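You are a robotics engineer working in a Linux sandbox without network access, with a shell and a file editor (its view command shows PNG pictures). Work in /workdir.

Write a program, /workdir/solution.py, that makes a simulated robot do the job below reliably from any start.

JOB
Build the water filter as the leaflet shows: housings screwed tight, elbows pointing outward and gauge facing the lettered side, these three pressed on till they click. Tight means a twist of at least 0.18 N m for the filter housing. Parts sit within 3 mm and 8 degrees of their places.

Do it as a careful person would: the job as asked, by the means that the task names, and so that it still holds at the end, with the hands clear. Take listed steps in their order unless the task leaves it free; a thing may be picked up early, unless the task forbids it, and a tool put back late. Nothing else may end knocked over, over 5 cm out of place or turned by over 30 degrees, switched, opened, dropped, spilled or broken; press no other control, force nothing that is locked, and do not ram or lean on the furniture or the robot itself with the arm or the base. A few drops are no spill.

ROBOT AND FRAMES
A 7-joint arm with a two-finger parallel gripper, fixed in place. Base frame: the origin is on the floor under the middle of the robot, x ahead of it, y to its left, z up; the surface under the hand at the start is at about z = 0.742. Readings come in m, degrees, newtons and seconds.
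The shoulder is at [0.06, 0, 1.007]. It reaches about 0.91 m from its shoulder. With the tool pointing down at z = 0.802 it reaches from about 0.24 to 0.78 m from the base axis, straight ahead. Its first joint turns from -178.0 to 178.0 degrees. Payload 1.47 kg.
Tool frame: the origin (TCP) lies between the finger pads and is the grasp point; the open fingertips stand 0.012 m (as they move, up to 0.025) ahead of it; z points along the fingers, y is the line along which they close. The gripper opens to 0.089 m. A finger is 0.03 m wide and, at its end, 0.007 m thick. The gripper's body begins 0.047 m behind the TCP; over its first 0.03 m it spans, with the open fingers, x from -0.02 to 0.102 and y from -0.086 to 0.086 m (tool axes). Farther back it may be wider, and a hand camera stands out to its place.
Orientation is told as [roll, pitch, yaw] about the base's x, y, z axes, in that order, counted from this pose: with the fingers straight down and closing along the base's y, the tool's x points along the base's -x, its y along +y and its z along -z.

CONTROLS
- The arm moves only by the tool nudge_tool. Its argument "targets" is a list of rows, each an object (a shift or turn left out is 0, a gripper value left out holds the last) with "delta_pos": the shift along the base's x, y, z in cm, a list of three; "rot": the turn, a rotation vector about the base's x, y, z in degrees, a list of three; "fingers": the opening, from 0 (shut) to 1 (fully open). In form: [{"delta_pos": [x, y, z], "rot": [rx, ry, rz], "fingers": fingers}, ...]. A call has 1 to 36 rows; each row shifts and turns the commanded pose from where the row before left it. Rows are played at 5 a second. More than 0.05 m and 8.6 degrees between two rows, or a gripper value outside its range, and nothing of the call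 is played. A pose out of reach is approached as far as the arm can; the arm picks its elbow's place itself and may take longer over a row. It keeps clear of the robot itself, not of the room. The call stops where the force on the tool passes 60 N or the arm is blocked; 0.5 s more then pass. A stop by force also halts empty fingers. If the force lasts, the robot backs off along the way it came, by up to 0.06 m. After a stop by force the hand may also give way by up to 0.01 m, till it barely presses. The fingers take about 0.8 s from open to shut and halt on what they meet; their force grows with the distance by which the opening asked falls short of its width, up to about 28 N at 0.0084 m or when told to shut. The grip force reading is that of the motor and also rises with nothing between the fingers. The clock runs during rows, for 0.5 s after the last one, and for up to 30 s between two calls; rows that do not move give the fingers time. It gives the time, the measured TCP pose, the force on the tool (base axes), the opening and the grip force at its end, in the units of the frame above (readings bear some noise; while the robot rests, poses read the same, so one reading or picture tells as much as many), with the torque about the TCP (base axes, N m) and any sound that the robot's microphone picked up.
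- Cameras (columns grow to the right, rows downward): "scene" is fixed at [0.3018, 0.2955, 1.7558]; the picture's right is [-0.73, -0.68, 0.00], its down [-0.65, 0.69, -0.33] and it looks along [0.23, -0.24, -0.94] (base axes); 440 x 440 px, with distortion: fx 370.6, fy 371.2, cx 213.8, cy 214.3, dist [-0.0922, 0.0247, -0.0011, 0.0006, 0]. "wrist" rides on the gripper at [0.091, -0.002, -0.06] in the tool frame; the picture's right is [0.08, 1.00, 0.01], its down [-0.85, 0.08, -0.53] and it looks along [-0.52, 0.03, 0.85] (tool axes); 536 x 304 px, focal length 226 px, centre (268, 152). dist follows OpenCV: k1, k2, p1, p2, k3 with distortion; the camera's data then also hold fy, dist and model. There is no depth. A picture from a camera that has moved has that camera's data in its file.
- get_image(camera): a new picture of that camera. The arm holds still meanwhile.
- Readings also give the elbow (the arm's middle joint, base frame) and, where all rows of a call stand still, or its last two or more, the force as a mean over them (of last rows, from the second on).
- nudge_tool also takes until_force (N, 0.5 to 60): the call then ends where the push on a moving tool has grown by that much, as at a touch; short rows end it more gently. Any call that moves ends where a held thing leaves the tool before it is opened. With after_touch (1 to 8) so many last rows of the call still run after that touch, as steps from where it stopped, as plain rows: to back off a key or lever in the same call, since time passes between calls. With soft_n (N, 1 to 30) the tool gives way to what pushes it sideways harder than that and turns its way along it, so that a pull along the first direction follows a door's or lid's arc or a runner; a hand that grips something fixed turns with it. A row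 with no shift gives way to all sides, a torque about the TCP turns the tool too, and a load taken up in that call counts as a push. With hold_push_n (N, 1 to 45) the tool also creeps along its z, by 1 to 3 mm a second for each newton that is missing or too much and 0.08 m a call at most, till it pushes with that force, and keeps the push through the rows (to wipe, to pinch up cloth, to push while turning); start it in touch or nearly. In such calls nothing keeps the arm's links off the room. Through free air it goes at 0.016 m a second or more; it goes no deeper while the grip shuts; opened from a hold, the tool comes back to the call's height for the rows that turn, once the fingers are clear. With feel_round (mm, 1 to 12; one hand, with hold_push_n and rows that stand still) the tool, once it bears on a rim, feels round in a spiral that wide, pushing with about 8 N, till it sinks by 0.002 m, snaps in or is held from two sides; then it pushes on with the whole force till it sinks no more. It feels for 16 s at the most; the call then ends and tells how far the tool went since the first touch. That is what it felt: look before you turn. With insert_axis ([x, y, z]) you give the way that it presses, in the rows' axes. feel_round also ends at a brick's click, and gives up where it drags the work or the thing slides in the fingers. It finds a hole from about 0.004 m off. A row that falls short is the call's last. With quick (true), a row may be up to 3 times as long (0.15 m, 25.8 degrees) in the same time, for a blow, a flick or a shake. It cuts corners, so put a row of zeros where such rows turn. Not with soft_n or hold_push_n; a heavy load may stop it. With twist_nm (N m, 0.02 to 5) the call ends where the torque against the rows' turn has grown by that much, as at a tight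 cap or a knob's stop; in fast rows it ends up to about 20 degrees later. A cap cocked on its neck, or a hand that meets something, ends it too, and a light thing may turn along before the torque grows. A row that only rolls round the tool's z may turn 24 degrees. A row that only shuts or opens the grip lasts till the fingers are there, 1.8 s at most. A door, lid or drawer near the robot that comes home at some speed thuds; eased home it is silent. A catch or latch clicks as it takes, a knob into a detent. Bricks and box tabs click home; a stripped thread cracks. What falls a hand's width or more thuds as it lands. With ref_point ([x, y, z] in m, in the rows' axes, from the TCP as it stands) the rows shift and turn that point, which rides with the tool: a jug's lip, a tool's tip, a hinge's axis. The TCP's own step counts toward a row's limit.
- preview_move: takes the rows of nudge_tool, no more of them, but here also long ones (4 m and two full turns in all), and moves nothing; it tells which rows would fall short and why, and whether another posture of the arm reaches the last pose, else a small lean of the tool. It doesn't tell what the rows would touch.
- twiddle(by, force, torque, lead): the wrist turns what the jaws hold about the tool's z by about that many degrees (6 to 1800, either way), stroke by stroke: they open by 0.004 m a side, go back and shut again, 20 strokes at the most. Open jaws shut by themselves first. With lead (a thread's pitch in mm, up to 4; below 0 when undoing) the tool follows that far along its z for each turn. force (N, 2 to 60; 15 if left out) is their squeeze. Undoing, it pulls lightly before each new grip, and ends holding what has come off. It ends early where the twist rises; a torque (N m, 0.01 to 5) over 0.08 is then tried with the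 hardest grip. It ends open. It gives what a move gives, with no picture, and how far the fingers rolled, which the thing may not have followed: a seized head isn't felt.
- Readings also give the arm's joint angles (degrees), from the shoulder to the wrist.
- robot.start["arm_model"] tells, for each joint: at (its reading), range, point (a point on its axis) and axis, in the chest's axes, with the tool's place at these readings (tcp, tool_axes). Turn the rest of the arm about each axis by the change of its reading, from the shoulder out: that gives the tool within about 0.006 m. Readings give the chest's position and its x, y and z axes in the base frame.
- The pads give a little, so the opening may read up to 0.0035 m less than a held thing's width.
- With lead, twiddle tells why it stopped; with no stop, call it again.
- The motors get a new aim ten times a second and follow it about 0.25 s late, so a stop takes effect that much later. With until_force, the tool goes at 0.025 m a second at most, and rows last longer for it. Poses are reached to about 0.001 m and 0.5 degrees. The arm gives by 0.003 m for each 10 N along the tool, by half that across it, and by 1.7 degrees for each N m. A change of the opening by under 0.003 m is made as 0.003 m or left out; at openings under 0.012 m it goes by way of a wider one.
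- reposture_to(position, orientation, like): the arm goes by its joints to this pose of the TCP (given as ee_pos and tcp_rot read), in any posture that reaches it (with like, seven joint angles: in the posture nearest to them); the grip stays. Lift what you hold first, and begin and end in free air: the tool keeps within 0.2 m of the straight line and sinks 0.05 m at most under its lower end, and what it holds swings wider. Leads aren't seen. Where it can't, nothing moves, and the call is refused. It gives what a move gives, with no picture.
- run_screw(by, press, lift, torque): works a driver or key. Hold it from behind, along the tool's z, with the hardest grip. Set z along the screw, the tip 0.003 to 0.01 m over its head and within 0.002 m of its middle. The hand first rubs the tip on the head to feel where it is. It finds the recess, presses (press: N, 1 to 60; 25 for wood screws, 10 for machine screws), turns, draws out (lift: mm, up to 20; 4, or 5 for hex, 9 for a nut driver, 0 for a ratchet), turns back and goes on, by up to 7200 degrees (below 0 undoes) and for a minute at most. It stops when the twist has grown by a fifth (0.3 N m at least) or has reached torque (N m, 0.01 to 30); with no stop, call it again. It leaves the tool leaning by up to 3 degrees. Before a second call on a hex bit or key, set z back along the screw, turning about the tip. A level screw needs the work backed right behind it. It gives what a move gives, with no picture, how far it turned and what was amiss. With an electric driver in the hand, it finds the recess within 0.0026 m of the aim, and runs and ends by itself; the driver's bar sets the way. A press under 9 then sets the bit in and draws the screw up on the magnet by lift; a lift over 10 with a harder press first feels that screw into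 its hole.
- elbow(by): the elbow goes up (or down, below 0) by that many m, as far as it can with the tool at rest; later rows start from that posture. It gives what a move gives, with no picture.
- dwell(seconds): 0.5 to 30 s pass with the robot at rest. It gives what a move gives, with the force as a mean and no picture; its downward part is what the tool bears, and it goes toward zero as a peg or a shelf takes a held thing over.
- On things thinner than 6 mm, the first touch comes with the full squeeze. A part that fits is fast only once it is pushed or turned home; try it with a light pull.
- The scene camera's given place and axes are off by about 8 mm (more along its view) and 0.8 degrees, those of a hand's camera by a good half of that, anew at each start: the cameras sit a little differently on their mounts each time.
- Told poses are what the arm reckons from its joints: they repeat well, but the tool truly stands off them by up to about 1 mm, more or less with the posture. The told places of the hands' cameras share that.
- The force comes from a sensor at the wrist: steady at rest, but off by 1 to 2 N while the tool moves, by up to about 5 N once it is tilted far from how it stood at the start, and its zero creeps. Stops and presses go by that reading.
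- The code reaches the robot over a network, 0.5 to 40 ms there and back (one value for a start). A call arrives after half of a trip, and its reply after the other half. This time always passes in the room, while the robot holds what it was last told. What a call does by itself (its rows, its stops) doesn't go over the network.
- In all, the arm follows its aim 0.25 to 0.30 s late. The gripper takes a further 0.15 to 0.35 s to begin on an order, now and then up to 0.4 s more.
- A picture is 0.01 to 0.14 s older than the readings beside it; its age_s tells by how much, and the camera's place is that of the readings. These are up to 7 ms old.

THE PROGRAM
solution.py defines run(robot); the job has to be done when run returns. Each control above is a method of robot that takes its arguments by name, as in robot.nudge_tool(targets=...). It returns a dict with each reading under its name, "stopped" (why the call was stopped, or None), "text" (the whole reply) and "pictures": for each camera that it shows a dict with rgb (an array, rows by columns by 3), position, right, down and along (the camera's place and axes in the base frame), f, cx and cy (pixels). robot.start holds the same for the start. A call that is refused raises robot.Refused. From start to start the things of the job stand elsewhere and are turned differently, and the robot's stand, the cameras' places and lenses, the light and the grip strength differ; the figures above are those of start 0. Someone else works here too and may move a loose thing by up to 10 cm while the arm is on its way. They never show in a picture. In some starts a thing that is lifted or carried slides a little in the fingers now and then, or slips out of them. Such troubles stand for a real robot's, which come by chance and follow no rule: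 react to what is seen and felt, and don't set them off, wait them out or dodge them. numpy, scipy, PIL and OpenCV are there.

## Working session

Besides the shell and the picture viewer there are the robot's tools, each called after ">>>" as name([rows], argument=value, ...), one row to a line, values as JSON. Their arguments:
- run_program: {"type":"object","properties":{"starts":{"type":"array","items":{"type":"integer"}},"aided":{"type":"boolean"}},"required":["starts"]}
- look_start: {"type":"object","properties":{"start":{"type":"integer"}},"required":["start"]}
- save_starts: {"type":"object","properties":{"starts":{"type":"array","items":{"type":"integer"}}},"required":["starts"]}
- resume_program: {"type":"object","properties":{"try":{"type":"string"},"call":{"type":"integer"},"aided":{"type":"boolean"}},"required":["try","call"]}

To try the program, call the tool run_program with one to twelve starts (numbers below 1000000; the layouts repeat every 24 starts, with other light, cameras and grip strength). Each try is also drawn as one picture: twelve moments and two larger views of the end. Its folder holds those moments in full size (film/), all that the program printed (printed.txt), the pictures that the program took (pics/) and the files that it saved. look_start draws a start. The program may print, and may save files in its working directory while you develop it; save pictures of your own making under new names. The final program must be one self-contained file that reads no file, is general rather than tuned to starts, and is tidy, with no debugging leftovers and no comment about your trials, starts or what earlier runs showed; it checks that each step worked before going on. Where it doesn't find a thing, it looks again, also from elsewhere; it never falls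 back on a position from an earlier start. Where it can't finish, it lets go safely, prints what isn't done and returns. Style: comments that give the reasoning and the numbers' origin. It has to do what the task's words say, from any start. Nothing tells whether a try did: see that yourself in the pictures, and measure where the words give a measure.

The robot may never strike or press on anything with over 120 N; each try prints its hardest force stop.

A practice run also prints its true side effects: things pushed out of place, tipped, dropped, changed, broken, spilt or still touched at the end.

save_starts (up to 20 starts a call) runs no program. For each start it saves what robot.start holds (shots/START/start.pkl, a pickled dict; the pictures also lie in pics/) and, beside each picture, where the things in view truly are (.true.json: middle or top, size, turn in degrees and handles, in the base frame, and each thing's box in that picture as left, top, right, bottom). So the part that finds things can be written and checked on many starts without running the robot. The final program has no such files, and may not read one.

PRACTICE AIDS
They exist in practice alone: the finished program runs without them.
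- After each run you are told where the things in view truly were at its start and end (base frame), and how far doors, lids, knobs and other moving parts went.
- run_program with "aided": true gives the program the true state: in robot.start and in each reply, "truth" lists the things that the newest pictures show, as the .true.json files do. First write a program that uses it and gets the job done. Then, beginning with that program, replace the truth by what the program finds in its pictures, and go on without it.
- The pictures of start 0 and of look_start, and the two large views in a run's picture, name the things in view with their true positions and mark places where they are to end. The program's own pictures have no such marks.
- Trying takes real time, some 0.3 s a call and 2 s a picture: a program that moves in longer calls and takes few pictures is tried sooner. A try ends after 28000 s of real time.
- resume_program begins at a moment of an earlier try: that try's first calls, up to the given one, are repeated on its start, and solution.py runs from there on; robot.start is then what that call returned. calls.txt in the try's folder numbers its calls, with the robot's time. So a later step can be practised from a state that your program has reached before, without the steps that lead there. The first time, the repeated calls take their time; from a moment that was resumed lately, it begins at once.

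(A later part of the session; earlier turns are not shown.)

>>> run_program(starts=[48,49,50,51,52,53,54,55,56,57,58,59], aided=true)

```text
start 48: the program ran to its end; ended at 1219 s after 649 calls; force stops 0; side effects: none; picture: runs/028_start48/film.png
truly, at the start (base frame, m): filter head middle [0.55, 0.042, 0.769], turned -108.0 degrees; seat washer middle [0.449, 0.433, 0.75], turned -41.0 degrees; end cap middle [0.549, 0.438, 0.752], turned 29.0 degrees; sediment cartridge middle [0.598, 0.399, 0.79], turned -73.0 degrees; seat washer middle [0.435, 0.383, 0.75], turned 31.0 degrees; end cap middle [0.513, 0.329, 0.752], turned 12.0 degrees; carbon cartridge middle [0.584, 0.261, 0.79], turned -106.0 degrees; seat washer middle [0.416, 0.289, 0.75], turned -171.0 degrees; end cap middle [0.485, 0.269, 0.752], turned 19.0 degrees; softener cartridge middle [0.603, 0.318, 0.79], turned 103.0 degrees; inlet elbow middle [0.408, -0.203, 0.762], turned -170.0 degrees; outlet elbow middle [0.382, -0.31, 0.762], turned -136.0 degrees; filter housing middle [0.553, -0.195, 0.809], turned 63.0 degrees; pressure gauge middle [0.457, -0.261, 0.773], turned -153.0 degrees; filter housing middle [0.57, -0.268, 0.809], turned 112.0 degrees; filter housing middle [0.538, -0.35, 0.809], turned 125.0 degrees
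truly, at the end (base frame, m): filter head middle [0.55, 0.042, 0.769], turned -108.0 degrees; sediment cartridge middle [0.591, 0.113, 0.824], turned -130.0 degrees; carbon cartridge middle [0.566, 0.036, 0.824], turned -152.0 degrees; softener cartridge middle [0.541, -0.04, 0.824], turned 36.0 degrees; inlet elbow middle [0.552, 0.168, 0.787], turned -109.0 degrees; outlet elbow middle [0.476, -0.062, 0.787], turned -109.0 degrees; filter housing middle [0.591, 0.113, 0.835], turned 18.0 degrees; pressure gauge middle [0.5, 0.016, 0.799], turned -108.0 degrees; filter housing middle [0.566, 0.036, 0.835], turned 77.0 degrees; filter housing middle [0.541, -0.04, 0.835], turned -51.0 degrees; parts tray middle [0.506, -0.259, 0.749], turned -97.0 degrees
Trying again: the pressure gauge has slid in the fingers.
The filter is built.

start 49: the program ran to its end; ended at 1187 s after 632 calls; force stops 0; side effects: none; picture: runs/028_start49/film.png
truly, at the start (base frame, m): filter head middle [0.613, 0.118, 0.761], turned -96.0 degrees; seat washer middle [0.463, 0.497, 0.741], turned -139.0 degrees; end cap middle [0.508, 0.504, 0.744], turned -35.0 degrees; sediment cartridge middle [0.627, 0.489, 0.782], turned -127.0 degrees; seat washer middle [0.418, 0.401, 0.741], turned -52.0 degrees; end cap middle [0.52, 0.392, 0.744], turned -118.0 degrees; carbon cartridge middle [0.62, 0.392, 0.782], turned -19.0 degrees; seat washer middle [0.434, 0.346, 0.741], turned -143.0 degrees; end cap middle [0.49, 0.34, 0.744], turned -33.0 degrees; softener cartridge middle [0.61, 0.34, 0.782], turned -170.0 degrees; inlet elbow middle [0.487, -0.133, 0.753], turned -179.0 degrees; outlet elbow middle [0.497, -0.297, 0.753], turned -103.0 degrees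; filter housing middle [0.664, -0.086, 0.802], turned 157.0 degrees; pressure gauge middle [0.566, -0.19, 0.765], turned -129.0 degrees; filter housing middle [0.677, -0.17, 0.802], turned -58.0 degrees; filter housing middle [0.658, -0.261, 0.802], turned 103.0 degrees
truly, at the end (base frame, m): filter head middle [0.613, 0.117, 0.761], turned -96.0 degrees; sediment cartridge middle [0.64, 0.197, 0.817], turned -172.0 degrees; carbon cartridge middle [0.631, 0.115, 0.817], turned -64.0 degrees; softener cartridge middle [0.622, 0.033, 0.817], turned 116.0 degrees; inlet elbow middle [0.589, 0.245, 0.78], turned -96.0 degrees; outlet elbow middle [0.562, -0.002, 0.78], turned -97.0 degrees; filter housing middle [0.639, 0.197, 0.828], turned 86.0 degrees; pressure gauge middle [0.569, 0.08, 0.792], turned -96.0 degrees; filter housing middle [0.63, 0.115, 0.828], turned -167.0 degrees; filter housing middle [0.621, 0.033, 0.828], turned -8.0 degrees; parts tray middle [0.602, -0.196, 0.74], turned -79.0 degrees
The filter is built.

start 50: the program ran to its end; ended at 1163 s after 602 calls; force stops 0; side effects: none; picture: runs/028_start50/film.png
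truly, at the start (base frame, m): filter head middle [0.545, 0.051, 0.776], turned -82.0 degrees; seat washer middle [0.441, 0.411, 0.754], turned -102.0 degrees; end cap middle [0.484, 0.447, 0.756], turned -12.0 degrees; sediment cartridge middle [0.584, 0.374, 0.799], turned -153.0 degrees; seat washer middle [0.406, 0.355, 0.754], turned 130.0 degrees; end cap middle [0.505, 0.375, 0.756], turned 98.0 degrees; carbon cartridge middle [0.577, 0.452, 0.799], turned -154.0 degrees; seat washer middle [0.415, 0.29, 0.754], turned 31.0 degrees; end cap middle [0.486, 0.276, 0.756], turned 36.0 degrees; softener cartridge middle [0.574, 0.276, 0.799], turned 173.0 degrees; inlet elbow middle [0.445, -0.339, 0.767], turned 25.0 degrees; outlet elbow middle [0.427, -0.227, 0.767], turned 156.0 degrees; filter housing middle [0.607, -0.193, 0.82], turned 168.0 degrees; pressure gauge middle [0.523, -0.257, 0.78], turned 50.0 degrees; filter housing middle [0.599, -0.275, 0.82], turned 35.0 degrees; filter housing middle [0.633, -0.342, 0.82], turned -112.0 degrees
truly, at the end (base frame, m): filter head middle [0.545, 0.051, 0.776], turned -82.0 degrees; sediment cartridge middle [0.552, 0.143, 0.838], turned 177.0 degrees; carbon cartridge middle [0.565, 0.053, 0.838], turned 124.0 degrees; end cap middle [0.577, -0.036, 0.886], turned -37.0 degrees; softener cartridge middle [0.577, -0.036, 0.838], turned 133.0 degrees; inlet elbow middle [0.485, 0.18, 0.797], turned -81.0 degrees; outlet elbow middle [0.522, -0.09, 0.797], turned -82.0 degrees; filter housing middle [0.552, 0.143, 0.85], turned -90.0 degrees; pressure gauge middle [0.508, 0.0, 0.81], turned -82.0 degrees; filter housing middle [0.564, 0.053, 0.85], turned 117.0 degrees; filter housing middle [0.576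, -0.036, 0.85], turned 170.0 degrees; parts tray middle [0.555, -0.272, 0.752], turned -84.0 degrees
Trying again: the outlet elbow is no longer where it was.
The filter is built.

start 51: the program ran to its end; ended at 1127 s after 603 calls; force stops 0; side effects: none; picture: runs/028_start51/film.png
truly, at the start (base frame, m): filter head middle [0.55, 0.051, 0.776], turned -90.0 degrees; seat washer middle [0.46, 0.449, 0.756], turned -173.0 degrees; end cap middle [0.519, 0.477, 0.758], turned -37.0 degrees; sediment cartridge middle [0.602, 0.442, 0.797], turned 145.0 degrees; seat washer middle [0.428, 0.37, 0.756], turned -93.0 degrees; end cap middle [0.522, 0.392, 0.758], turned 5.0 degrees; carbon cartridge middle [0.62, 0.377, 0.797], turned -177.0 degrees; seat washer middle [0.42, 0.293, 0.756], turned 100.0 degrees; end cap middle [0.502, 0.283, 0.758], turned -171.0 degrees; softener cartridge middle [0.609, 0.275, 0.797], turned 44.0 degrees; inlet elbow middle [0.389, -0.198, 0.768], turned 45.0 degrees; outlet elbow middle [0.404, -0.322, 0.768], turned -32.0 degrees; filter housing middle [0.545, -0.156, 0.817], turned -147.0 degrees; pressure gauge middle [0.446, -0.234, 0.78], turned 12.0 degrees; filter housing middle [0.536, -0.262, 0.817], turned -79.0 degrees; filter housing middle [0.537, -0.37, 0.817], turned -63.0 degrees
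truly, at the end (base frame, m): filter head middle [0.551, 0.051, 0.776], turned -90.0 degrees; sediment cartridge middle [0.569, 0.135, 0.832], turned 107.0 degrees; carbon cartridge middle [0.569, 0.051, 0.832], turned 114.0 degrees; softener cartridge middle [0.568, -0.032, 0.832], turned 16.0 degrees; inlet elbow middle [0.513, 0.177, 0.795], turned -90.0 degrees; outlet elbow middle [0.511, -0.074, 0.795], turned -92.0 degrees; filter housing middle [0.568, 0.134, 0.844], turned 143.0 degrees; pressure gauge middle [0.51, 0.01, 0.807], turned -90.0 degrees; filter housing middle [0.568, 0.051, 0.844], turned -138.0 degrees; filter housing middle [0.568, -0.032, 0.844], turned 126.0 degrees; parts tray middle [0.498, -0.256, 0.754], turned -94.0 degrees
The filter is built.

start 52: the program ran to its end; ended at 1353 s after 713 calls; force stops 0; side effects: none; picture: runs/028_start52/film.png
truly, at the start (base frame, m): filter head middle [0.52, -0.095, 0.773], turned -90.0 degrees; seat washer middle [0.393, 0.251, 0.753], turned -158.0 degrees; end cap middle [0.457, 0.281, 0.755], turned -107.0 degrees; sediment cartridge middle [0.549, 0.115, 0.795], turned -56.0 degrees; seat washer middle [0.406, 0.185, 0.753], turned 14.0 degrees; end cap middle [0.479, 0.186, 0.755], turned 29.0 degrees; carbon cartridge middle [0.579, 0.195, 0.795], turned -54.0 degrees; seat washer middle [0.383, 0.13, 0.753], turned 1.0 degrees; end cap middle [0.48, 0.126, 0.755], turned -95.0 degrees; softener cartridge middle [0.574, 0.279, 0.795], turned -6.0 degrees; inlet elbow middle [0.354, -0.306, 0.765], turned 11.0 degrees; outlet elbow middle [0.329, -0.47, 0.765], turned 0.0 degrees; filter housing middle [0.539, -0.344, 0.815], turned -86.0 degrees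; pressure gauge middle [0.418, -0.419, 0.778], turned -141.0 degrees; filter housing middle [0.493, -0.421, 0.815], turned 69.0 degrees; filter housing middle [0.521, -0.501, 0.815], turned 130.0 degrees
truly, at the end (base frame, m): filter head middle [0.521, -0.095, 0.773], turned -90.0 degrees; end cap middle [0.539, -0.01, 0.876], turned 163.0 degrees; sediment cartridge middle [0.539, -0.01, 0.831], turned -73.0 degrees; end cap middle [0.54, -0.095, 0.877], turned 10.0 degrees; carbon cartridge middle [0.54, -0.095, 0.831], turned -102.0 degrees; end cap middle [0.541, -0.179, 0.877], turned -155.0 degrees; softener cartridge middle [0.54, -0.179, 0.831], turned -75.0 degrees; inlet elbow middle [0.481, 0.033, 0.793], turned -90.0 degrees; outlet elbow middle [0.483, -0.223, 0.793], turned -92.0 degrees; filter housing middle [0.538, -0.01, 0.843], turned -49.0 degrees; pressure gauge middle [0.48, -0.138, 0.805], turned -89.0 degrees; filter housing middle [0.539, -0.095, 0.843], turned 57.0 degrees; filter housing middle [0.54, -0.18, 0.843], turned -27.0 degrees; parts tray middle [0.501, 0.199, 0.752], turned -88.0 degrees
Trying again: the fingers missed the seat washer.
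Trying again: a part slipped out of the fingers.
Trying again: a part slipped out of the fingers.
The filter is built.

start 53: the program ran to its end; ended at 1334 s after 700 calls; force stops 0; side effects: none; picture: runs/028_start53/film.png
truly, at the start (base frame, m): filter head middle [0.441, 0.009, 0.767], turned -83.0 degrees; seat washer middle [0.381, 0.439, 0.747], turned 52.0 degrees; end cap middle [0.477, 0.394, 0.749], turned -121.0 degrees; sediment cartridge middle [0.536, 0.335, 0.788], turned 160.0 degrees; seat washer middle [0.41, 0.341, 0.747], turned -92.0 degrees; end cap middle [0.47, 0.342, 0.749], turned 131.0 degrees; carbon cartridge middle [0.577, 0.234, 0.788], turned 119.0 degrees; seat washer middle [0.407, 0.258, 0.747], turned 73.0 degrees; end cap middle [0.455, 0.259, 0.749], turned -126.0 degrees; softener cartridge middle [0.566, 0.4, 0.788], turned -4.0 degrees; inlet elbow middle [0.338, -0.38, 0.759], turned 144.0 degrees; outlet elbow middle [0.358, -0.229, 0.759], turned -154.0 degrees; filter housing middle [0.498, -0.234, 0.808], turned 172.0 degrees; pressure gauge middle [0.367, -0.317, 0.771], turned -56.0 degrees; filter housing middle [0.485, -0.343, 0.808], turned 121.0 degrees; filter housing middle [0.458, -0.418, 0.808], turned -34.0 degrees
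truly, at the end (base frame, m): filter head middle [0.441, 0.009, 0.767], turned -83.0 degrees; sediment cartridge middle [0.449, 0.093, 0.824], turned -88.0 degrees; carbon cartridge middle [0.459, 0.011, 0.824], turned 46.0 degrees; softener cartridge middle [0.47, -0.072, 0.824], turned -56.0 degrees; inlet elbow middle [0.387, 0.129, 0.786], turned -83.0 degrees; outlet elbow middle [0.419, -0.121, 0.786], turned -84.0 degrees; filter housing middle [0.448, 0.094, 0.835], turned -25.0 degrees; pressure gauge middle [0.406, -0.038, 0.798], turned -83.0 degrees; filter housing middle [0.459, 0.011, 0.835], turned -15.0 degrees; filter housing middle [0.469, -0.072, 0.835], turned 28.0 degrees; water filter leaflet middle [0.733, -0.241, 0.871], turned -99.0 degrees; parts tray middle [0.431, -0.31, 0.745], turned -96.0 degrees
Trying again: the fingers met something at the sediment cartridge.
The filter is built.

start 54: the program ran to its end; ended at 1104 s after 595 calls; force stops 0; side effects: none; picture: runs/028_start54/film.png
truly, at the start (base frame, m): filter head middle [0.499, 0.045, 0.766], turned -93.0 degrees; seat washer middle [0.401, 0.436, 0.746], turned 158.0 degrees; end cap middle [0.472, 0.461, 0.748], turned 173.0 degrees; sediment cartridge middle [0.585, 0.44, 0.788], turned -35.0 degrees; seat washer middle [0.406, 0.383, 0.746], turned -113.0 degrees; end cap middle [0.47, 0.356, 0.748], turned -143.0 degrees; carbon cartridge middle [0.572, 0.354, 0.788], turned -21.0 degrees; seat washer middle [0.402, 0.312, 0.746], turned -114.0 degrees; end cap middle [0.491, 0.282, 0.748], turned -78.0 degrees; softener cartridge middle [0.557, 0.296, 0.788], turned -151.0 degrees; inlet elbow middle [0.341, -0.324, 0.758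], turned -36.0 degrees; outlet elbow middle [0.352, -0.207, 0.758], turned -55.0 degrees; filter housing middle [0.52, -0.182, 0.809], turned 174.0 degrees; pressure gauge middle [0.409, -0.28, 0.771], turned -125.0 degrees; filter housing middle [0.505, -0.251, 0.809], turned -161.0 degrees; filter housing middle [0.519, -0.343, 0.809], turned -25.0 degrees
truly, at the end (base frame, m): filter head middle [0.499, 0.045, 0.766], turned -93.0 degrees; sediment cartridge middle [0.522, 0.13, 0.825], turned -76.0 degrees; softener cartridge middle [0.514, -0.042, 0.826], turned 149.0 degrees; inlet elbow middle [0.466, 0.177, 0.786], turned -94.0 degrees; outlet elbow middle [0.452, -0.083, 0.786], turned -95.0 degrees; filter housing middle [0.522, 0.13, 0.837], turned -35.0 degrees; pressure gauge middle [0.455, 0.004, 0.799], turned -93.0 degrees; filter housing middle [0.517, 0.044, 0.837], turned -70.0 degrees; filter housing middle [0.513, -0.042, 0.837], turned -23.0 degrees; parts tray middle [0.461, -0.26, 0.744], turned -93.0 degrees; water filter leaflet middle [0.77, -0.183, 0.87], turned -97.0 degrees
The filter is built.

start 55: the program ran to its end; ended at 1432 s after 757 calls; force stops 0; side effects: none; picture: runs/028_start55/film.png
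truly, at the start (base frame, m): filter head middle [0.547, 0.041, 0.777], turned -105.0 degrees; seat washer middle [0.425, 0.456, 0.755], turned 95.0 degrees; end cap middle [0.499, 0.457, 0.757], turned 106.0 degrees; sediment cartridge middle [0.608, 0.443, 0.8], turned -176.0 degrees; seat washer middle [0.439, 0.367, 0.755], turned 134.0 degrees; end cap middle [0.502, 0.386, 0.757], turned -26.0 degrees; carbon cartridge middle [0.579, 0.384, 0.8], turned -113.0 degrees; seat washer middle [0.437, 0.284, 0.755], turned 86.0 degrees; end cap middle [0.511, 0.282, 0.757], turned -17.0 degrees; softener cartridge middle [0.598, 0.281, 0.8], turned 62.0 degrees; inlet elbow middle [0.382, -0.161, 0.768], turned -37.0 degrees; outlet elbow middle [0.338, -0.3, 0.768], turned -3.0 degrees; filter housing middle [0.508, -0.183, 0.822], turned 69.0 degrees; pressure gauge middle [0.4, -0.256, 0.781], turned -66.0 degrees; filter housing middle [0.519, -0.258, 0.822], turned 25.0 degrees; filter housing middle [0.497, -0.354, 0.822], turned 2.0 degrees
truly, at the end (base frame, m): filter head middle [0.547, 0.041, 0.777], turned -105.0 degrees; sediment cartridge middle [0.59, 0.124, 0.839], turned 131.0 degrees; carbon cartridge middle [0.566, 0.036, 0.839], turned -166.0 degrees; softener cartridge middle [0.542, -0.052, 0.839], turned 40.0 degrees; inlet elbow middle [0.542, 0.185, 0.798], turned -104.0 degrees; outlet elbow middle [0.47, -0.081, 0.798], turned -107.0 degrees; filter housing middle [0.589, 0.124, 0.852], turned -149.0 degrees; pressure gauge middle [0.492, 0.008, 0.811], turned -105.0 degrees; filter housing middle [0.565, 0.036, 0.852], turned 122.0 degrees; filter housing middle [0.542, -0.052, 0.852], turned -33.0 degrees; parts tray middle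 [0.46, -0.261, 0.753], turned -102.0 degrees
Trying again: a part slipped out of the fingers.
Trying again: a part slipped out of the fingers.
Trying again: the inlet elbow has slid in the fingers.
The filter is built.

start 56: the program ran to its end; ended at 1241 s after 675 calls; force stops 0; side effects: none; picture: runs/028_start56/film.png
truly, at the start (base frame, m): filter head middle [0.59, 0.02, 0.762], turned -107.0 degrees; seat washer middle [0.442, 0.412, 0.743], turned -110.0 degrees; end cap middle [0.514, 0.451, 0.746], turned -131.0 degrees; sediment cartridge middle [0.591, 0.437, 0.783], turned -90.0 degrees; seat washer middle [0.442, 0.323, 0.743], turned -116.0 degrees; end cap middle [0.494, 0.342, 0.746], turned -135.0 degrees; carbon cartridge middle [0.629, 0.334, 0.783], turned -41.0 degrees; seat washer middle [0.442, 0.241, 0.743], turned -166.0 degrees; end cap middle [0.522, 0.261, 0.746], turned 53.0 degrees; softener cartridge middle [0.608, 0.277, 0.783], turned -146.0 degrees; inlet elbow middle [0.421, -0.208, 0.755], turned -14.0 degrees; outlet elbow middle [0.427, -0.355, 0.755], turned 136.0 degrees; filter housing middle [0.584, -0.202, 0.803], turned 87.0 degrees; pressure gauge middle [0.482, -0.288, 0.767], turned -39.0 degrees; filter housing middle [0.614, -0.272, 0.803], turned -177.0 degrees; filter housing middle [0.59, -0.367, 0.803], turned -76.0 degrees
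truly, at the end (base frame, m): filter head middle [0.591, 0.019, 0.762], turned -107.0 degrees; sediment cartridge middle [0.631, 0.092, 0.818], turned -145.0 degrees; carbon cartridge middle [0.608, 0.014, 0.818], turned -76.0 degrees; softener cartridge middle [0.585, -0.063, 0.818], turned 150.0 degrees; inlet elbow middle [0.589, 0.147, 0.781], turned -106.0 degrees; outlet elbow middle [0.52, -0.087, 0.781], turned -107.0 degrees; filter housing middle [0.63, 0.092, 0.829], turned -111.0 degrees; pressure gauge middle [0.541, -0.008, 0.793], turned -106.0 degrees; filter housing middle [0.607, 0.014, 0.829], turned -45.0 degrees; filter housing middle [0.584, -0.063, 0.829], turned 27.0 degrees; parts tray middle [0.541, -0.291, 0.742], turned -94.0 degrees
Trying again: the inlet elbow has slid in the fingers.
Trying again: the pressure gauge does not go onto its seat.
The filter is built.

start 57: the program ran to its end; ended at 1126 s after 598 calls; force stops 0; side effects: none; picture: runs/028_start57/film.png
truly, at the start (base frame, m): filter head middle [0.585, 0.039, 0.768], turned -88.0 degrees; seat washer middle [0.436, 0.414, 0.746], turned 43.0 degrees; end cap middle [0.507, 0.394, 0.749], turned -32.0 degrees; sediment cartridge middle [0.58, 0.423, 0.79], turned 67.0 degrees; seat washer middle [0.401, 0.362, 0.746], turned 66.0 degrees; end cap middle [0.49, 0.314, 0.749], turned -107.0 degrees; carbon cartridge middle [0.588, 0.264, 0.79], turned -41.0 degrees; seat washer middle [0.435, 0.271, 0.746], turned -109.0 degrees; end cap middle [0.487, 0.272, 0.749], turned -35.0 degrees; softener cartridge middle [0.59, 0.322, 0.79], turned 169.0 degrees; inlet elbow middle [0.459, -0.368, 0.759], turned 152.0 degrees; outlet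 elbow middle [0.482, -0.244, 0.759], turned -29.0 degrees; filter housing middle [0.652, -0.214, 0.812], turned 169.0 degrees; pressure gauge middle [0.56, -0.278, 0.772], turned 96.0 degrees; filter housing middle [0.644, -0.306, 0.812], turned -156.0 degrees; filter housing middle [0.632, -0.382, 0.812], turned -19.0 degrees
truly, at the end (base frame, m): filter head middle [0.585, 0.038, 0.768], turned -88.0 degrees; sediment cartridge middle [0.601, 0.128, 0.829], turned 31.0 degrees; carbon cartridge middle [0.605, 0.039, 0.829], turned -68.0 degrees; softener cartridge middle [0.607, -0.051, 0.829], turned 92.0 degrees; inlet elbow middle [0.538, 0.172, 0.788], turned -86.0 degrees; outlet elbow middle [0.548, -0.098, 0.788], turned -90.0 degrees; filter housing middle [0.6, 0.128, 0.841], turned 151.0 degrees; pressure gauge middle [0.543, -0.008, 0.801], turned -88.0 degrees; filter housing middle [0.604, 0.039, 0.841], turned -143.0 degrees; filter housing middle [0.607, -0.05, 0.841], turned 132.0 degrees
The filter is built.

start 58: the program ran to its end; ended at 1497 s after 805 calls; force stops 0; side effects: none; picture: runs/028_start58/film.png
truly, at the start (base frame, m): filter head middle [0.578, -0.021, 0.775], turned -97.0 degrees; seat washer middle [0.562, 0.419, 0.756], turned 156.0 degrees; end cap middle [0.629, 0.38, 0.758], turned 69.0 degrees; sediment cartridge middle [0.642, 0.198, 0.796], turned -165.0 degrees; seat washer middle [0.548, 0.327, 0.756], turned -129.0 degrees; end cap middle [0.583, 0.302, 0.758], turned -135.0 degrees; carbon cartridge middle [0.666, 0.263, 0.796], turned 47.0 degrees; seat washer middle [0.496, 0.22, 0.756], turned -64.0 degrees; end cap middle [0.586, 0.244, 0.758], turned 143.0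 degrees; softener cartridge middle [0.72, 0.333, 0.796], turned 21.0 degrees; outlet elbow middle [0.411, -0.401, 0.767], turned 10.0 degrees; filter housing middle [0.59, -0.257, 0.815], turned 162.0 degrees; pressure gauge middle [0.501, -0.322, 0.779], turned 19.0 degrees; filter housing middle [0.598, -0.353, 0.815], turned -6.0 degrees; filter housing middle [0.579, -0.432, 0.815], turned 178.0 degrees; parts tray middle [0.639, 0.286, 0.755], turned -109.0 degrees
truly, at the end (base frame, m): filter head middle [0.578, -0.02, 0.775], turned -97.0 degrees; sediment cartridge middle [0.606, 0.057, 0.83], turned 170.0 degrees; carbon cartridge middle [0.596, -0.023, 0.83], turned -30.0 degrees; softener cartridge middle [0.585, -0.102, 0.83], turned 5.0 degrees; inlet elbow middle [0.556, 0.105, 0.793], turned -97.0 degrees; outlet elbow middle [0.526, -0.136, 0.793], turned -98.0 degrees; filter housing middle [0.605, 0.057, 0.841], turned -99.0 degrees; pressure gauge middle [0.534, -0.056, 0.805], turned -98.0 degrees; filter housing middle [0.595, -0.023, 0.841], turned 142.0 degrees; filter housing middle [0.585, -0.102, 0.841], turned 156.0 degrees
Trying again: a part slipped out of the fingers.
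Trying again: the seat washer does not sit right.
Trying again: a part slipped out of the fingers.
Trying again: the inlet elbow has slid in the fingers.
Trying again: the outlet elbow has slid in the fingers.
The filter is built.

start 59: the program ran to its end; ended at 1095 s after 582 calls; force stops 0; side effects: none; picture: runs/028_start59/film.png
truly, at the start (base frame, m): filter head middle [0.611, 0.007, 0.769], turned -100.0 degrees; seat washer middle [0.471, 0.37, 0.749], turned 1.0 degrees; end cap middle [0.518, 0.418, 0.751], turned -35.0 degrees; sediment cartridge middle [0.6, 0.384, 0.791], turned 171.0 degrees; seat washer middle [0.43, 0.295, 0.749], turned -170.0 degrees; end cap middle [0.508, 0.307, 0.751], turned -131.0 degrees; carbon cartridge middle [0.6, 0.303, 0.791], turned 93.0 degrees; seat washer middle [0.435, 0.23, 0.749], turned 73.0 degrees; end cap middle [0.518, 0.258, 0.751], turned 40.0 degrees; softener cartridge middle [0.592, 0.227, 0.791], turned 159.0 degrees; inlet elbow middle [0.426, -0.292, 0.761], turned 113.0 degrees; outlet elbow middle [0.49, -0.389, 0.761], turned -72.0 degrees; filter housing middle [0.614, -0.23, 0.811], turned -22.0 degrees; pressure gauge middle [0.527, -0.312, 0.773], turned 8.0 degrees; filter housing middle [0.614, -0.309, 0.811], turned 154.0 degrees; filter housing middle [0.598, -0.39, 0.811], turned -42.0 degrees
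truly, at the end (base frame, m): filter head middle [0.612, 0.006, 0.769], turned -101.0 degrees; sediment cartridge middle [0.645, 0.086, 0.827], turned 121.0 degrees; carbon cartridge middle [0.63, 0.003, 0.827], turned 13.0 degrees; softener cartridge middle [0.614, -0.079, 0.827], turned 70.0 degrees; inlet elbow middle [0.596, 0.138, 0.789], turned -99.0 degrees; outlet elbow middle [0.55, -0.111, 0.789], turned -103.0 degrees; filter housing middle [0.645, 0.086, 0.838], turned 4.0 degrees; pressure gauge middle [0.564, -0.027, 0.801], turned -100.0 degrees; filter housing middle [0.629, 0.003, 0.838], turned -180.0 degrees; filter housing middle [0.614, -0.08, 0.838], turned -96.0 degrees
The filter is built.
```

```bash
cd /workdir && dev/sm 028 && dev/tw 028
```

```text
028_start48 head 0.85 v69 loose 0.78 v91 load 0.64 v89 seat 0.63 v90 | tries 1111111111111111 | parks 1 press 3 | tight 0.32 0.33 0.33 | heard snsnsn | calls 649 p 106 cpu 77 el (1.151, 197) q3 146.8
      TRUE SLIDE call 110 nudge_tool [ 0.8 -0.2 4.9] tilt 0 yaw 36.0
      !! check_load v93 call 587 score 0.81 the pressure gauge has slid in the fingers
028_start49 head 0.85 v79 loose 0.76 v40 load 0.72 v88 seat 0.66 v92 | tries 111111111111111 | parks 1 press 3 | tight 0.40 0.43 0.37 | heard snsnsn | calls 632 p 97 cpu 73 el (1.127, 201) q3 135.9
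      TRUE SLIDE call 318 nudge_tool [-1.1 -0.5 5.6] tilt 0 yaw -52.0
028_start50 head 0.77 v66 loose 0.82 v101 load 0.71 v103 seat 0.68 v105 | tries 111111111111121 | parks 1 press 2 | tight 0.54 0.54 0.52 | heard snsnsn | calls 602 p 110 cpu 107 el (1.164, 128) q3 115.2
      !! track_loose v89 call 508 score 0.37 the outlet elbow is no longer where it was
028_start51 head 0.91 v92 loose 0.84 v32 load 0.66 v88 seat 0.67 v92 | tries 111111111111111 | parks 1 press 3 | tight 0.49 0.50 0.57 | heard snsnsn | calls 603 p 97 cpu 69 el (1.1519, 196) q3 106.4
028_start52 head 0.82 v50 loose 0.80 v115 load 0.66 v113 seat 0.62 v114 | tries 11111111110111111 | parks 2 press 3 | tight 0.51 0.53 0.52 | heard snsnsn | calls 713 p 134 cpu 124 el (1.1241, 676) q3 146.7
      !! take v17 call 52 score 1.00 the fingers missed the seat washer
      TRUE SLIDE call 341 nudge_tool [ 0.8 0.8 131.4] tilt 0 yaw 64.0
      !! line_up v77 call 341 score 0.92 a part slipped out of the fingers
      TRUE SLIDE call 466 nudge_tool [-0. 2.3 0.2] tilt 0 yaw 31.0
      TRUE SLIDE call 635 nudge_tool [ 55.8 3.5 134.1] tilt 94 yaw -159.0
      !! line_up v116 call 635 score 0.74 a part slipped out of the fingers
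028_start53 head 0.88 v79 loose 0.57 v66 load 0.59 v68 seat 0.63 v117 | tries 111111111111121 | parks 3 press 3 | tight 0.82 0.74 0.47 | heard snsnsn | calls 700 p 122 cpu 83 el (1.1301, 258) q3 56.1
      !! take v52 call 202 score 0.65 the fingers met something at the sediment cartridge
      TRUE SLIDE call 523 nudge_tool [0.3 0.8 8.1] tilt 0 yaw -98.0
028_start54 head 0.85 v76 loose 0.80 v92 load 0.65 v67 seat 0.66 v91 | tries 111111111111121 | parks 1 press 3 | tight 0.50 0.35 0.74 | heard snsnsn | calls 595 p 96 cpu 69 el (1.1759, 144) q3 78.6
028_start55 head 0.83 v114 loose 0.78 v40 load 0.63 v133 seat 0.66 v134 | tries 111111111101011111 | parks 3 press 3 | tight 0.45 0.33 0.35 | heard snsnsn | calls 757 p 139 cpu 108 el (1.163, 143) q3 107.1
      TRUE SLIDE call 308 nudge_tool [ 1.6 -1.7 123. ] tilt 0 yaw 23.0
      !! line_up v65 call 308 score 0.87 a part slipped out of the fingers
      TRUE SLIDE call 435 nudge_tool [ 22.8 -107.3 172.5] tilt 91 yaw 18.0
      !! line_up v86 call 435 score 0.87 a part slipped out of the fingers
      !! check_load v118 call 627 score 0.97 the inlet elbow has slid in the fingers
028_start56 head 0.83 v38 loose 0.86 v117 load 0.60 v97 seat 0.63 v99 | tries 11111111111111272 | parks 2 press 3 | tight 0.49 0.56 0.78 | heard snsnsn | calls 675 p 122 cpu 88 el (1.1648, 125) q3 106.6
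      TRUE SLIDE call 219 nudge_tool [-0.3 -0.4 4.2] tilt 0 yaw 129.0
      TRUE SLIDE call 464 nudge_tool [-4.3 -0.4 -0.7] tilt 1 yaw -138.0
      !! check_load v82 call 467 score 0.93 the inlet elbow has slid in the fingers
      TRUE SLIDE call 535 nudge_tool [-2.6 -0.5 0.5] tilt 1 yaw -107.0
      !! put_on v108 call 606 score 0.87 the pressure gauge does not go onto its seat
028_start57 head 0.88 v50 loose 0.85 v32 load 0.63 v67 seat 0.63 v88 | tries 111111111111121 | parks 0 press 3 | tight 0.44 0.48 0.36 | heard snsnsn | calls 598 p 93 cpu 66 el (1.1581, 145) q3 145.3
028_start58 head 0.78 v115 loose 0.75 v59 load 0.63 v107 seat 0.61 v151 | tries 1111111111101111111 | parks 4 press 4 | tight 0.49 0.46 0.46 | heard snsnsn | calls 805 p 156 cpu 115 el (1.152, 308) q3 118.7
      TRUE SLIDE call 53 nudge_tool [-13.7 -27.2 43.2] tilt 27 yaw -147.0
      !! line_up v18 call 53 score 0.94 a part slipped out of the fingers
      !! inspect v29 call 85 score 0.91 the seat washer does not sit right
      TRUE SLIDE call 416 nudge_tool [ -2.5 -3.3 123.4] tilt 2 yaw -8.0
      !! line_up v92 call 416 score 0.86 a part slipped out of the fingers
      TRUE SLIDE call 417 nudge_tool [1.8 2. 1.2] tilt 0 yaw -8.0
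      TRUE SLIDE call 630 nudge_tool [ 3.3 0.7 -0.3] tilt 3 yaw -98.0
      !! check_load v122 call 632 score 0.97 the inlet elbow has slid in the fingers
      TRUE SLIDE call 714 nudge_tool [ 2.5 0.6 -0.6] tilt 0 yaw -96.0
      !! check_load v139 call 716 score 0.69 the outlet elbow has slid in the fingers
028_start59 head 0.83 v74 loose 0.79 v40 load 0.66 v75 seat 0.59 v89 | tries 111111111111111 | parks 1 press 2 | tight 0.55 0.51 0.50 | heard snsnsn | calls 582 p 94 cpu 70 el (1.162, 572) q3 147.2
start48 37 -9 -8 -4 -4 0 3 .. 19 20 20 20 20 20 20 21 20 20 32 28
start48 47 -9 -9 -6 -7 -4 -4 .. 19 18 18 26 22 25 24 20 24 25 33 7
start48 43 -10 -8 -9 -10 -7 -3 .. 15 17 22 24 23 22 20 19 21 28 33 10
start49 36 -10 -10 -10 -10 -11 -12 .. 15 15 15 15 14 14 13 0 13 30 40 23
start49 51 -9 -9 -6 -8 -9 -9 .. 14 15 16 15 14 14 14 14 14 29 43 19
start49 31 -6 -6 -3 -5 1 2 .. 14 13 14 14 12 13 14 13 12 15 37 23
start50 29 -8 -8 -9 -8 -10 -8 .. 12 12 12 13 13 13 13 12 13 16 46 54
start50 36 -2 -3 -4 -1 -2 -5 .. 12 12 13 13 13 13 13 12 12 26 52 54
start50 23 -1 -3 -1 -3 -1 -1 .. 12 11 13 13 12 12 12 13 12 12 52 50
start51 31 -4 -4 -2 -2 -3 2 .. 15 15 15 15 15 15 15 15 16 22 49 42
start51 37 -3 -4 -3 -4 -1 2 .. 15 15 15 15 15 14 15 15 15 30 50 44
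start51 27 -9 -6 -7 -6 -3 4 .. 15 15 16 14 16 15 15 15 15 24 52 57
start52 33 -11 -11 -7 -7 -9 -10 .. 16 16 17 15 16 16 15 16 15 16 48 51
start52 35 -12 -12 -10 -9 -10 -9 .. 16 17 17 17 14 16 16 16 17 22 53 52
start52 37 -12 -9 -11 -10 -7 -5 .. 22 21 23 21 22 21 22 21 21 22 50 52
start53 35 -12 -11 -9 -8 -8 -6 .. 23 23 23 22 23 23 23 23 23 23 77 82
start53 39 -11 -11 -8 -7 -9 -8 .. 24 24 24 24 25 25 25 24 25 25 70 74
start53 37 -11 -8 -10 -9 -7 -9 .. 20 21 21 21 21 21 21 21 21 21 47 47
start54 38 -12 -11 -12 -12 -8 -8 .. 19 19 18 20 19 19 19 19 18 19 50 43
start54 34 -12 -11 -8 -7 -8 -4 .. 17 19 18 19 18 20 18 17 18 18 34 35
start54 42 -7 -7 -4 -1 -2 -3 .. 18 18 18 18 18 19 18 18 18 27 74 72
start55 40 -10 -8 -7 -6 -3 1 .. 20 20 20 21 21 21 21 20 21 21 45 34
start55 37 -14 -13 -13 -9 -10 -8 .. 22 21 20 22 22 22 22 23 30 31 33 19
start55 51 -9 -9 -5 -7 -8 -8 .. 22 22 22 22 22 22 22 23 22 22 35 29
start56 31 -10 -10 -7 -9 -7 -7 .. 14 15 15 16 14 15 13 15 15 14 46 49
start56 33 -11 -11 -11 -11 -8 -11 .. 15 16 15 16 15 15 16 15 16 29 50 56
start56 31 -11 -11 -10 -11 -8 -9 .. 16 15 15 16 15 16 16 16 17 29 78 77
start57 51 -13 -13 -14 -12 -11 -12 .. 24 25 26 29 17 19 20 22 22 26 44 25
start57 39 -13 -12 -11 -12 -7 -4 .. 24 25 25 26 26 26 26 23 25 27 48 46
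start57 50 -11 -10 -10 -8 -10 -11 .. 28 28 31 31 35 20 17 19 24 26 36 21
start58 37 -10 -10 -10 -7 -8 -7 .. 21 23 22 23 22 22 22 23 22 21 49 47
start58 34 -4 -6 -3 -4 -6 -5 .. 19 19 19 20 20 20 21 20 19 20 46 42
start58 40 -11 -11 -8 -9 -6 -7 .. 22 22 22 22 23 22 23 23 22 22 32 46
start59 44 -4 -3 -4 -2 -4 -5 .. 21 22 22 21 21 20 20 21 21 32 55 50
start59 41 -7 -7 -6 -5 -6 -3 .. 23 24 23 24 24 24 23 24 24 24 51 44
start59 35 -10 -9 -6 -8 -5 -7 .. 23 24 23 23 23 23 23 23 24 24 50 48
```

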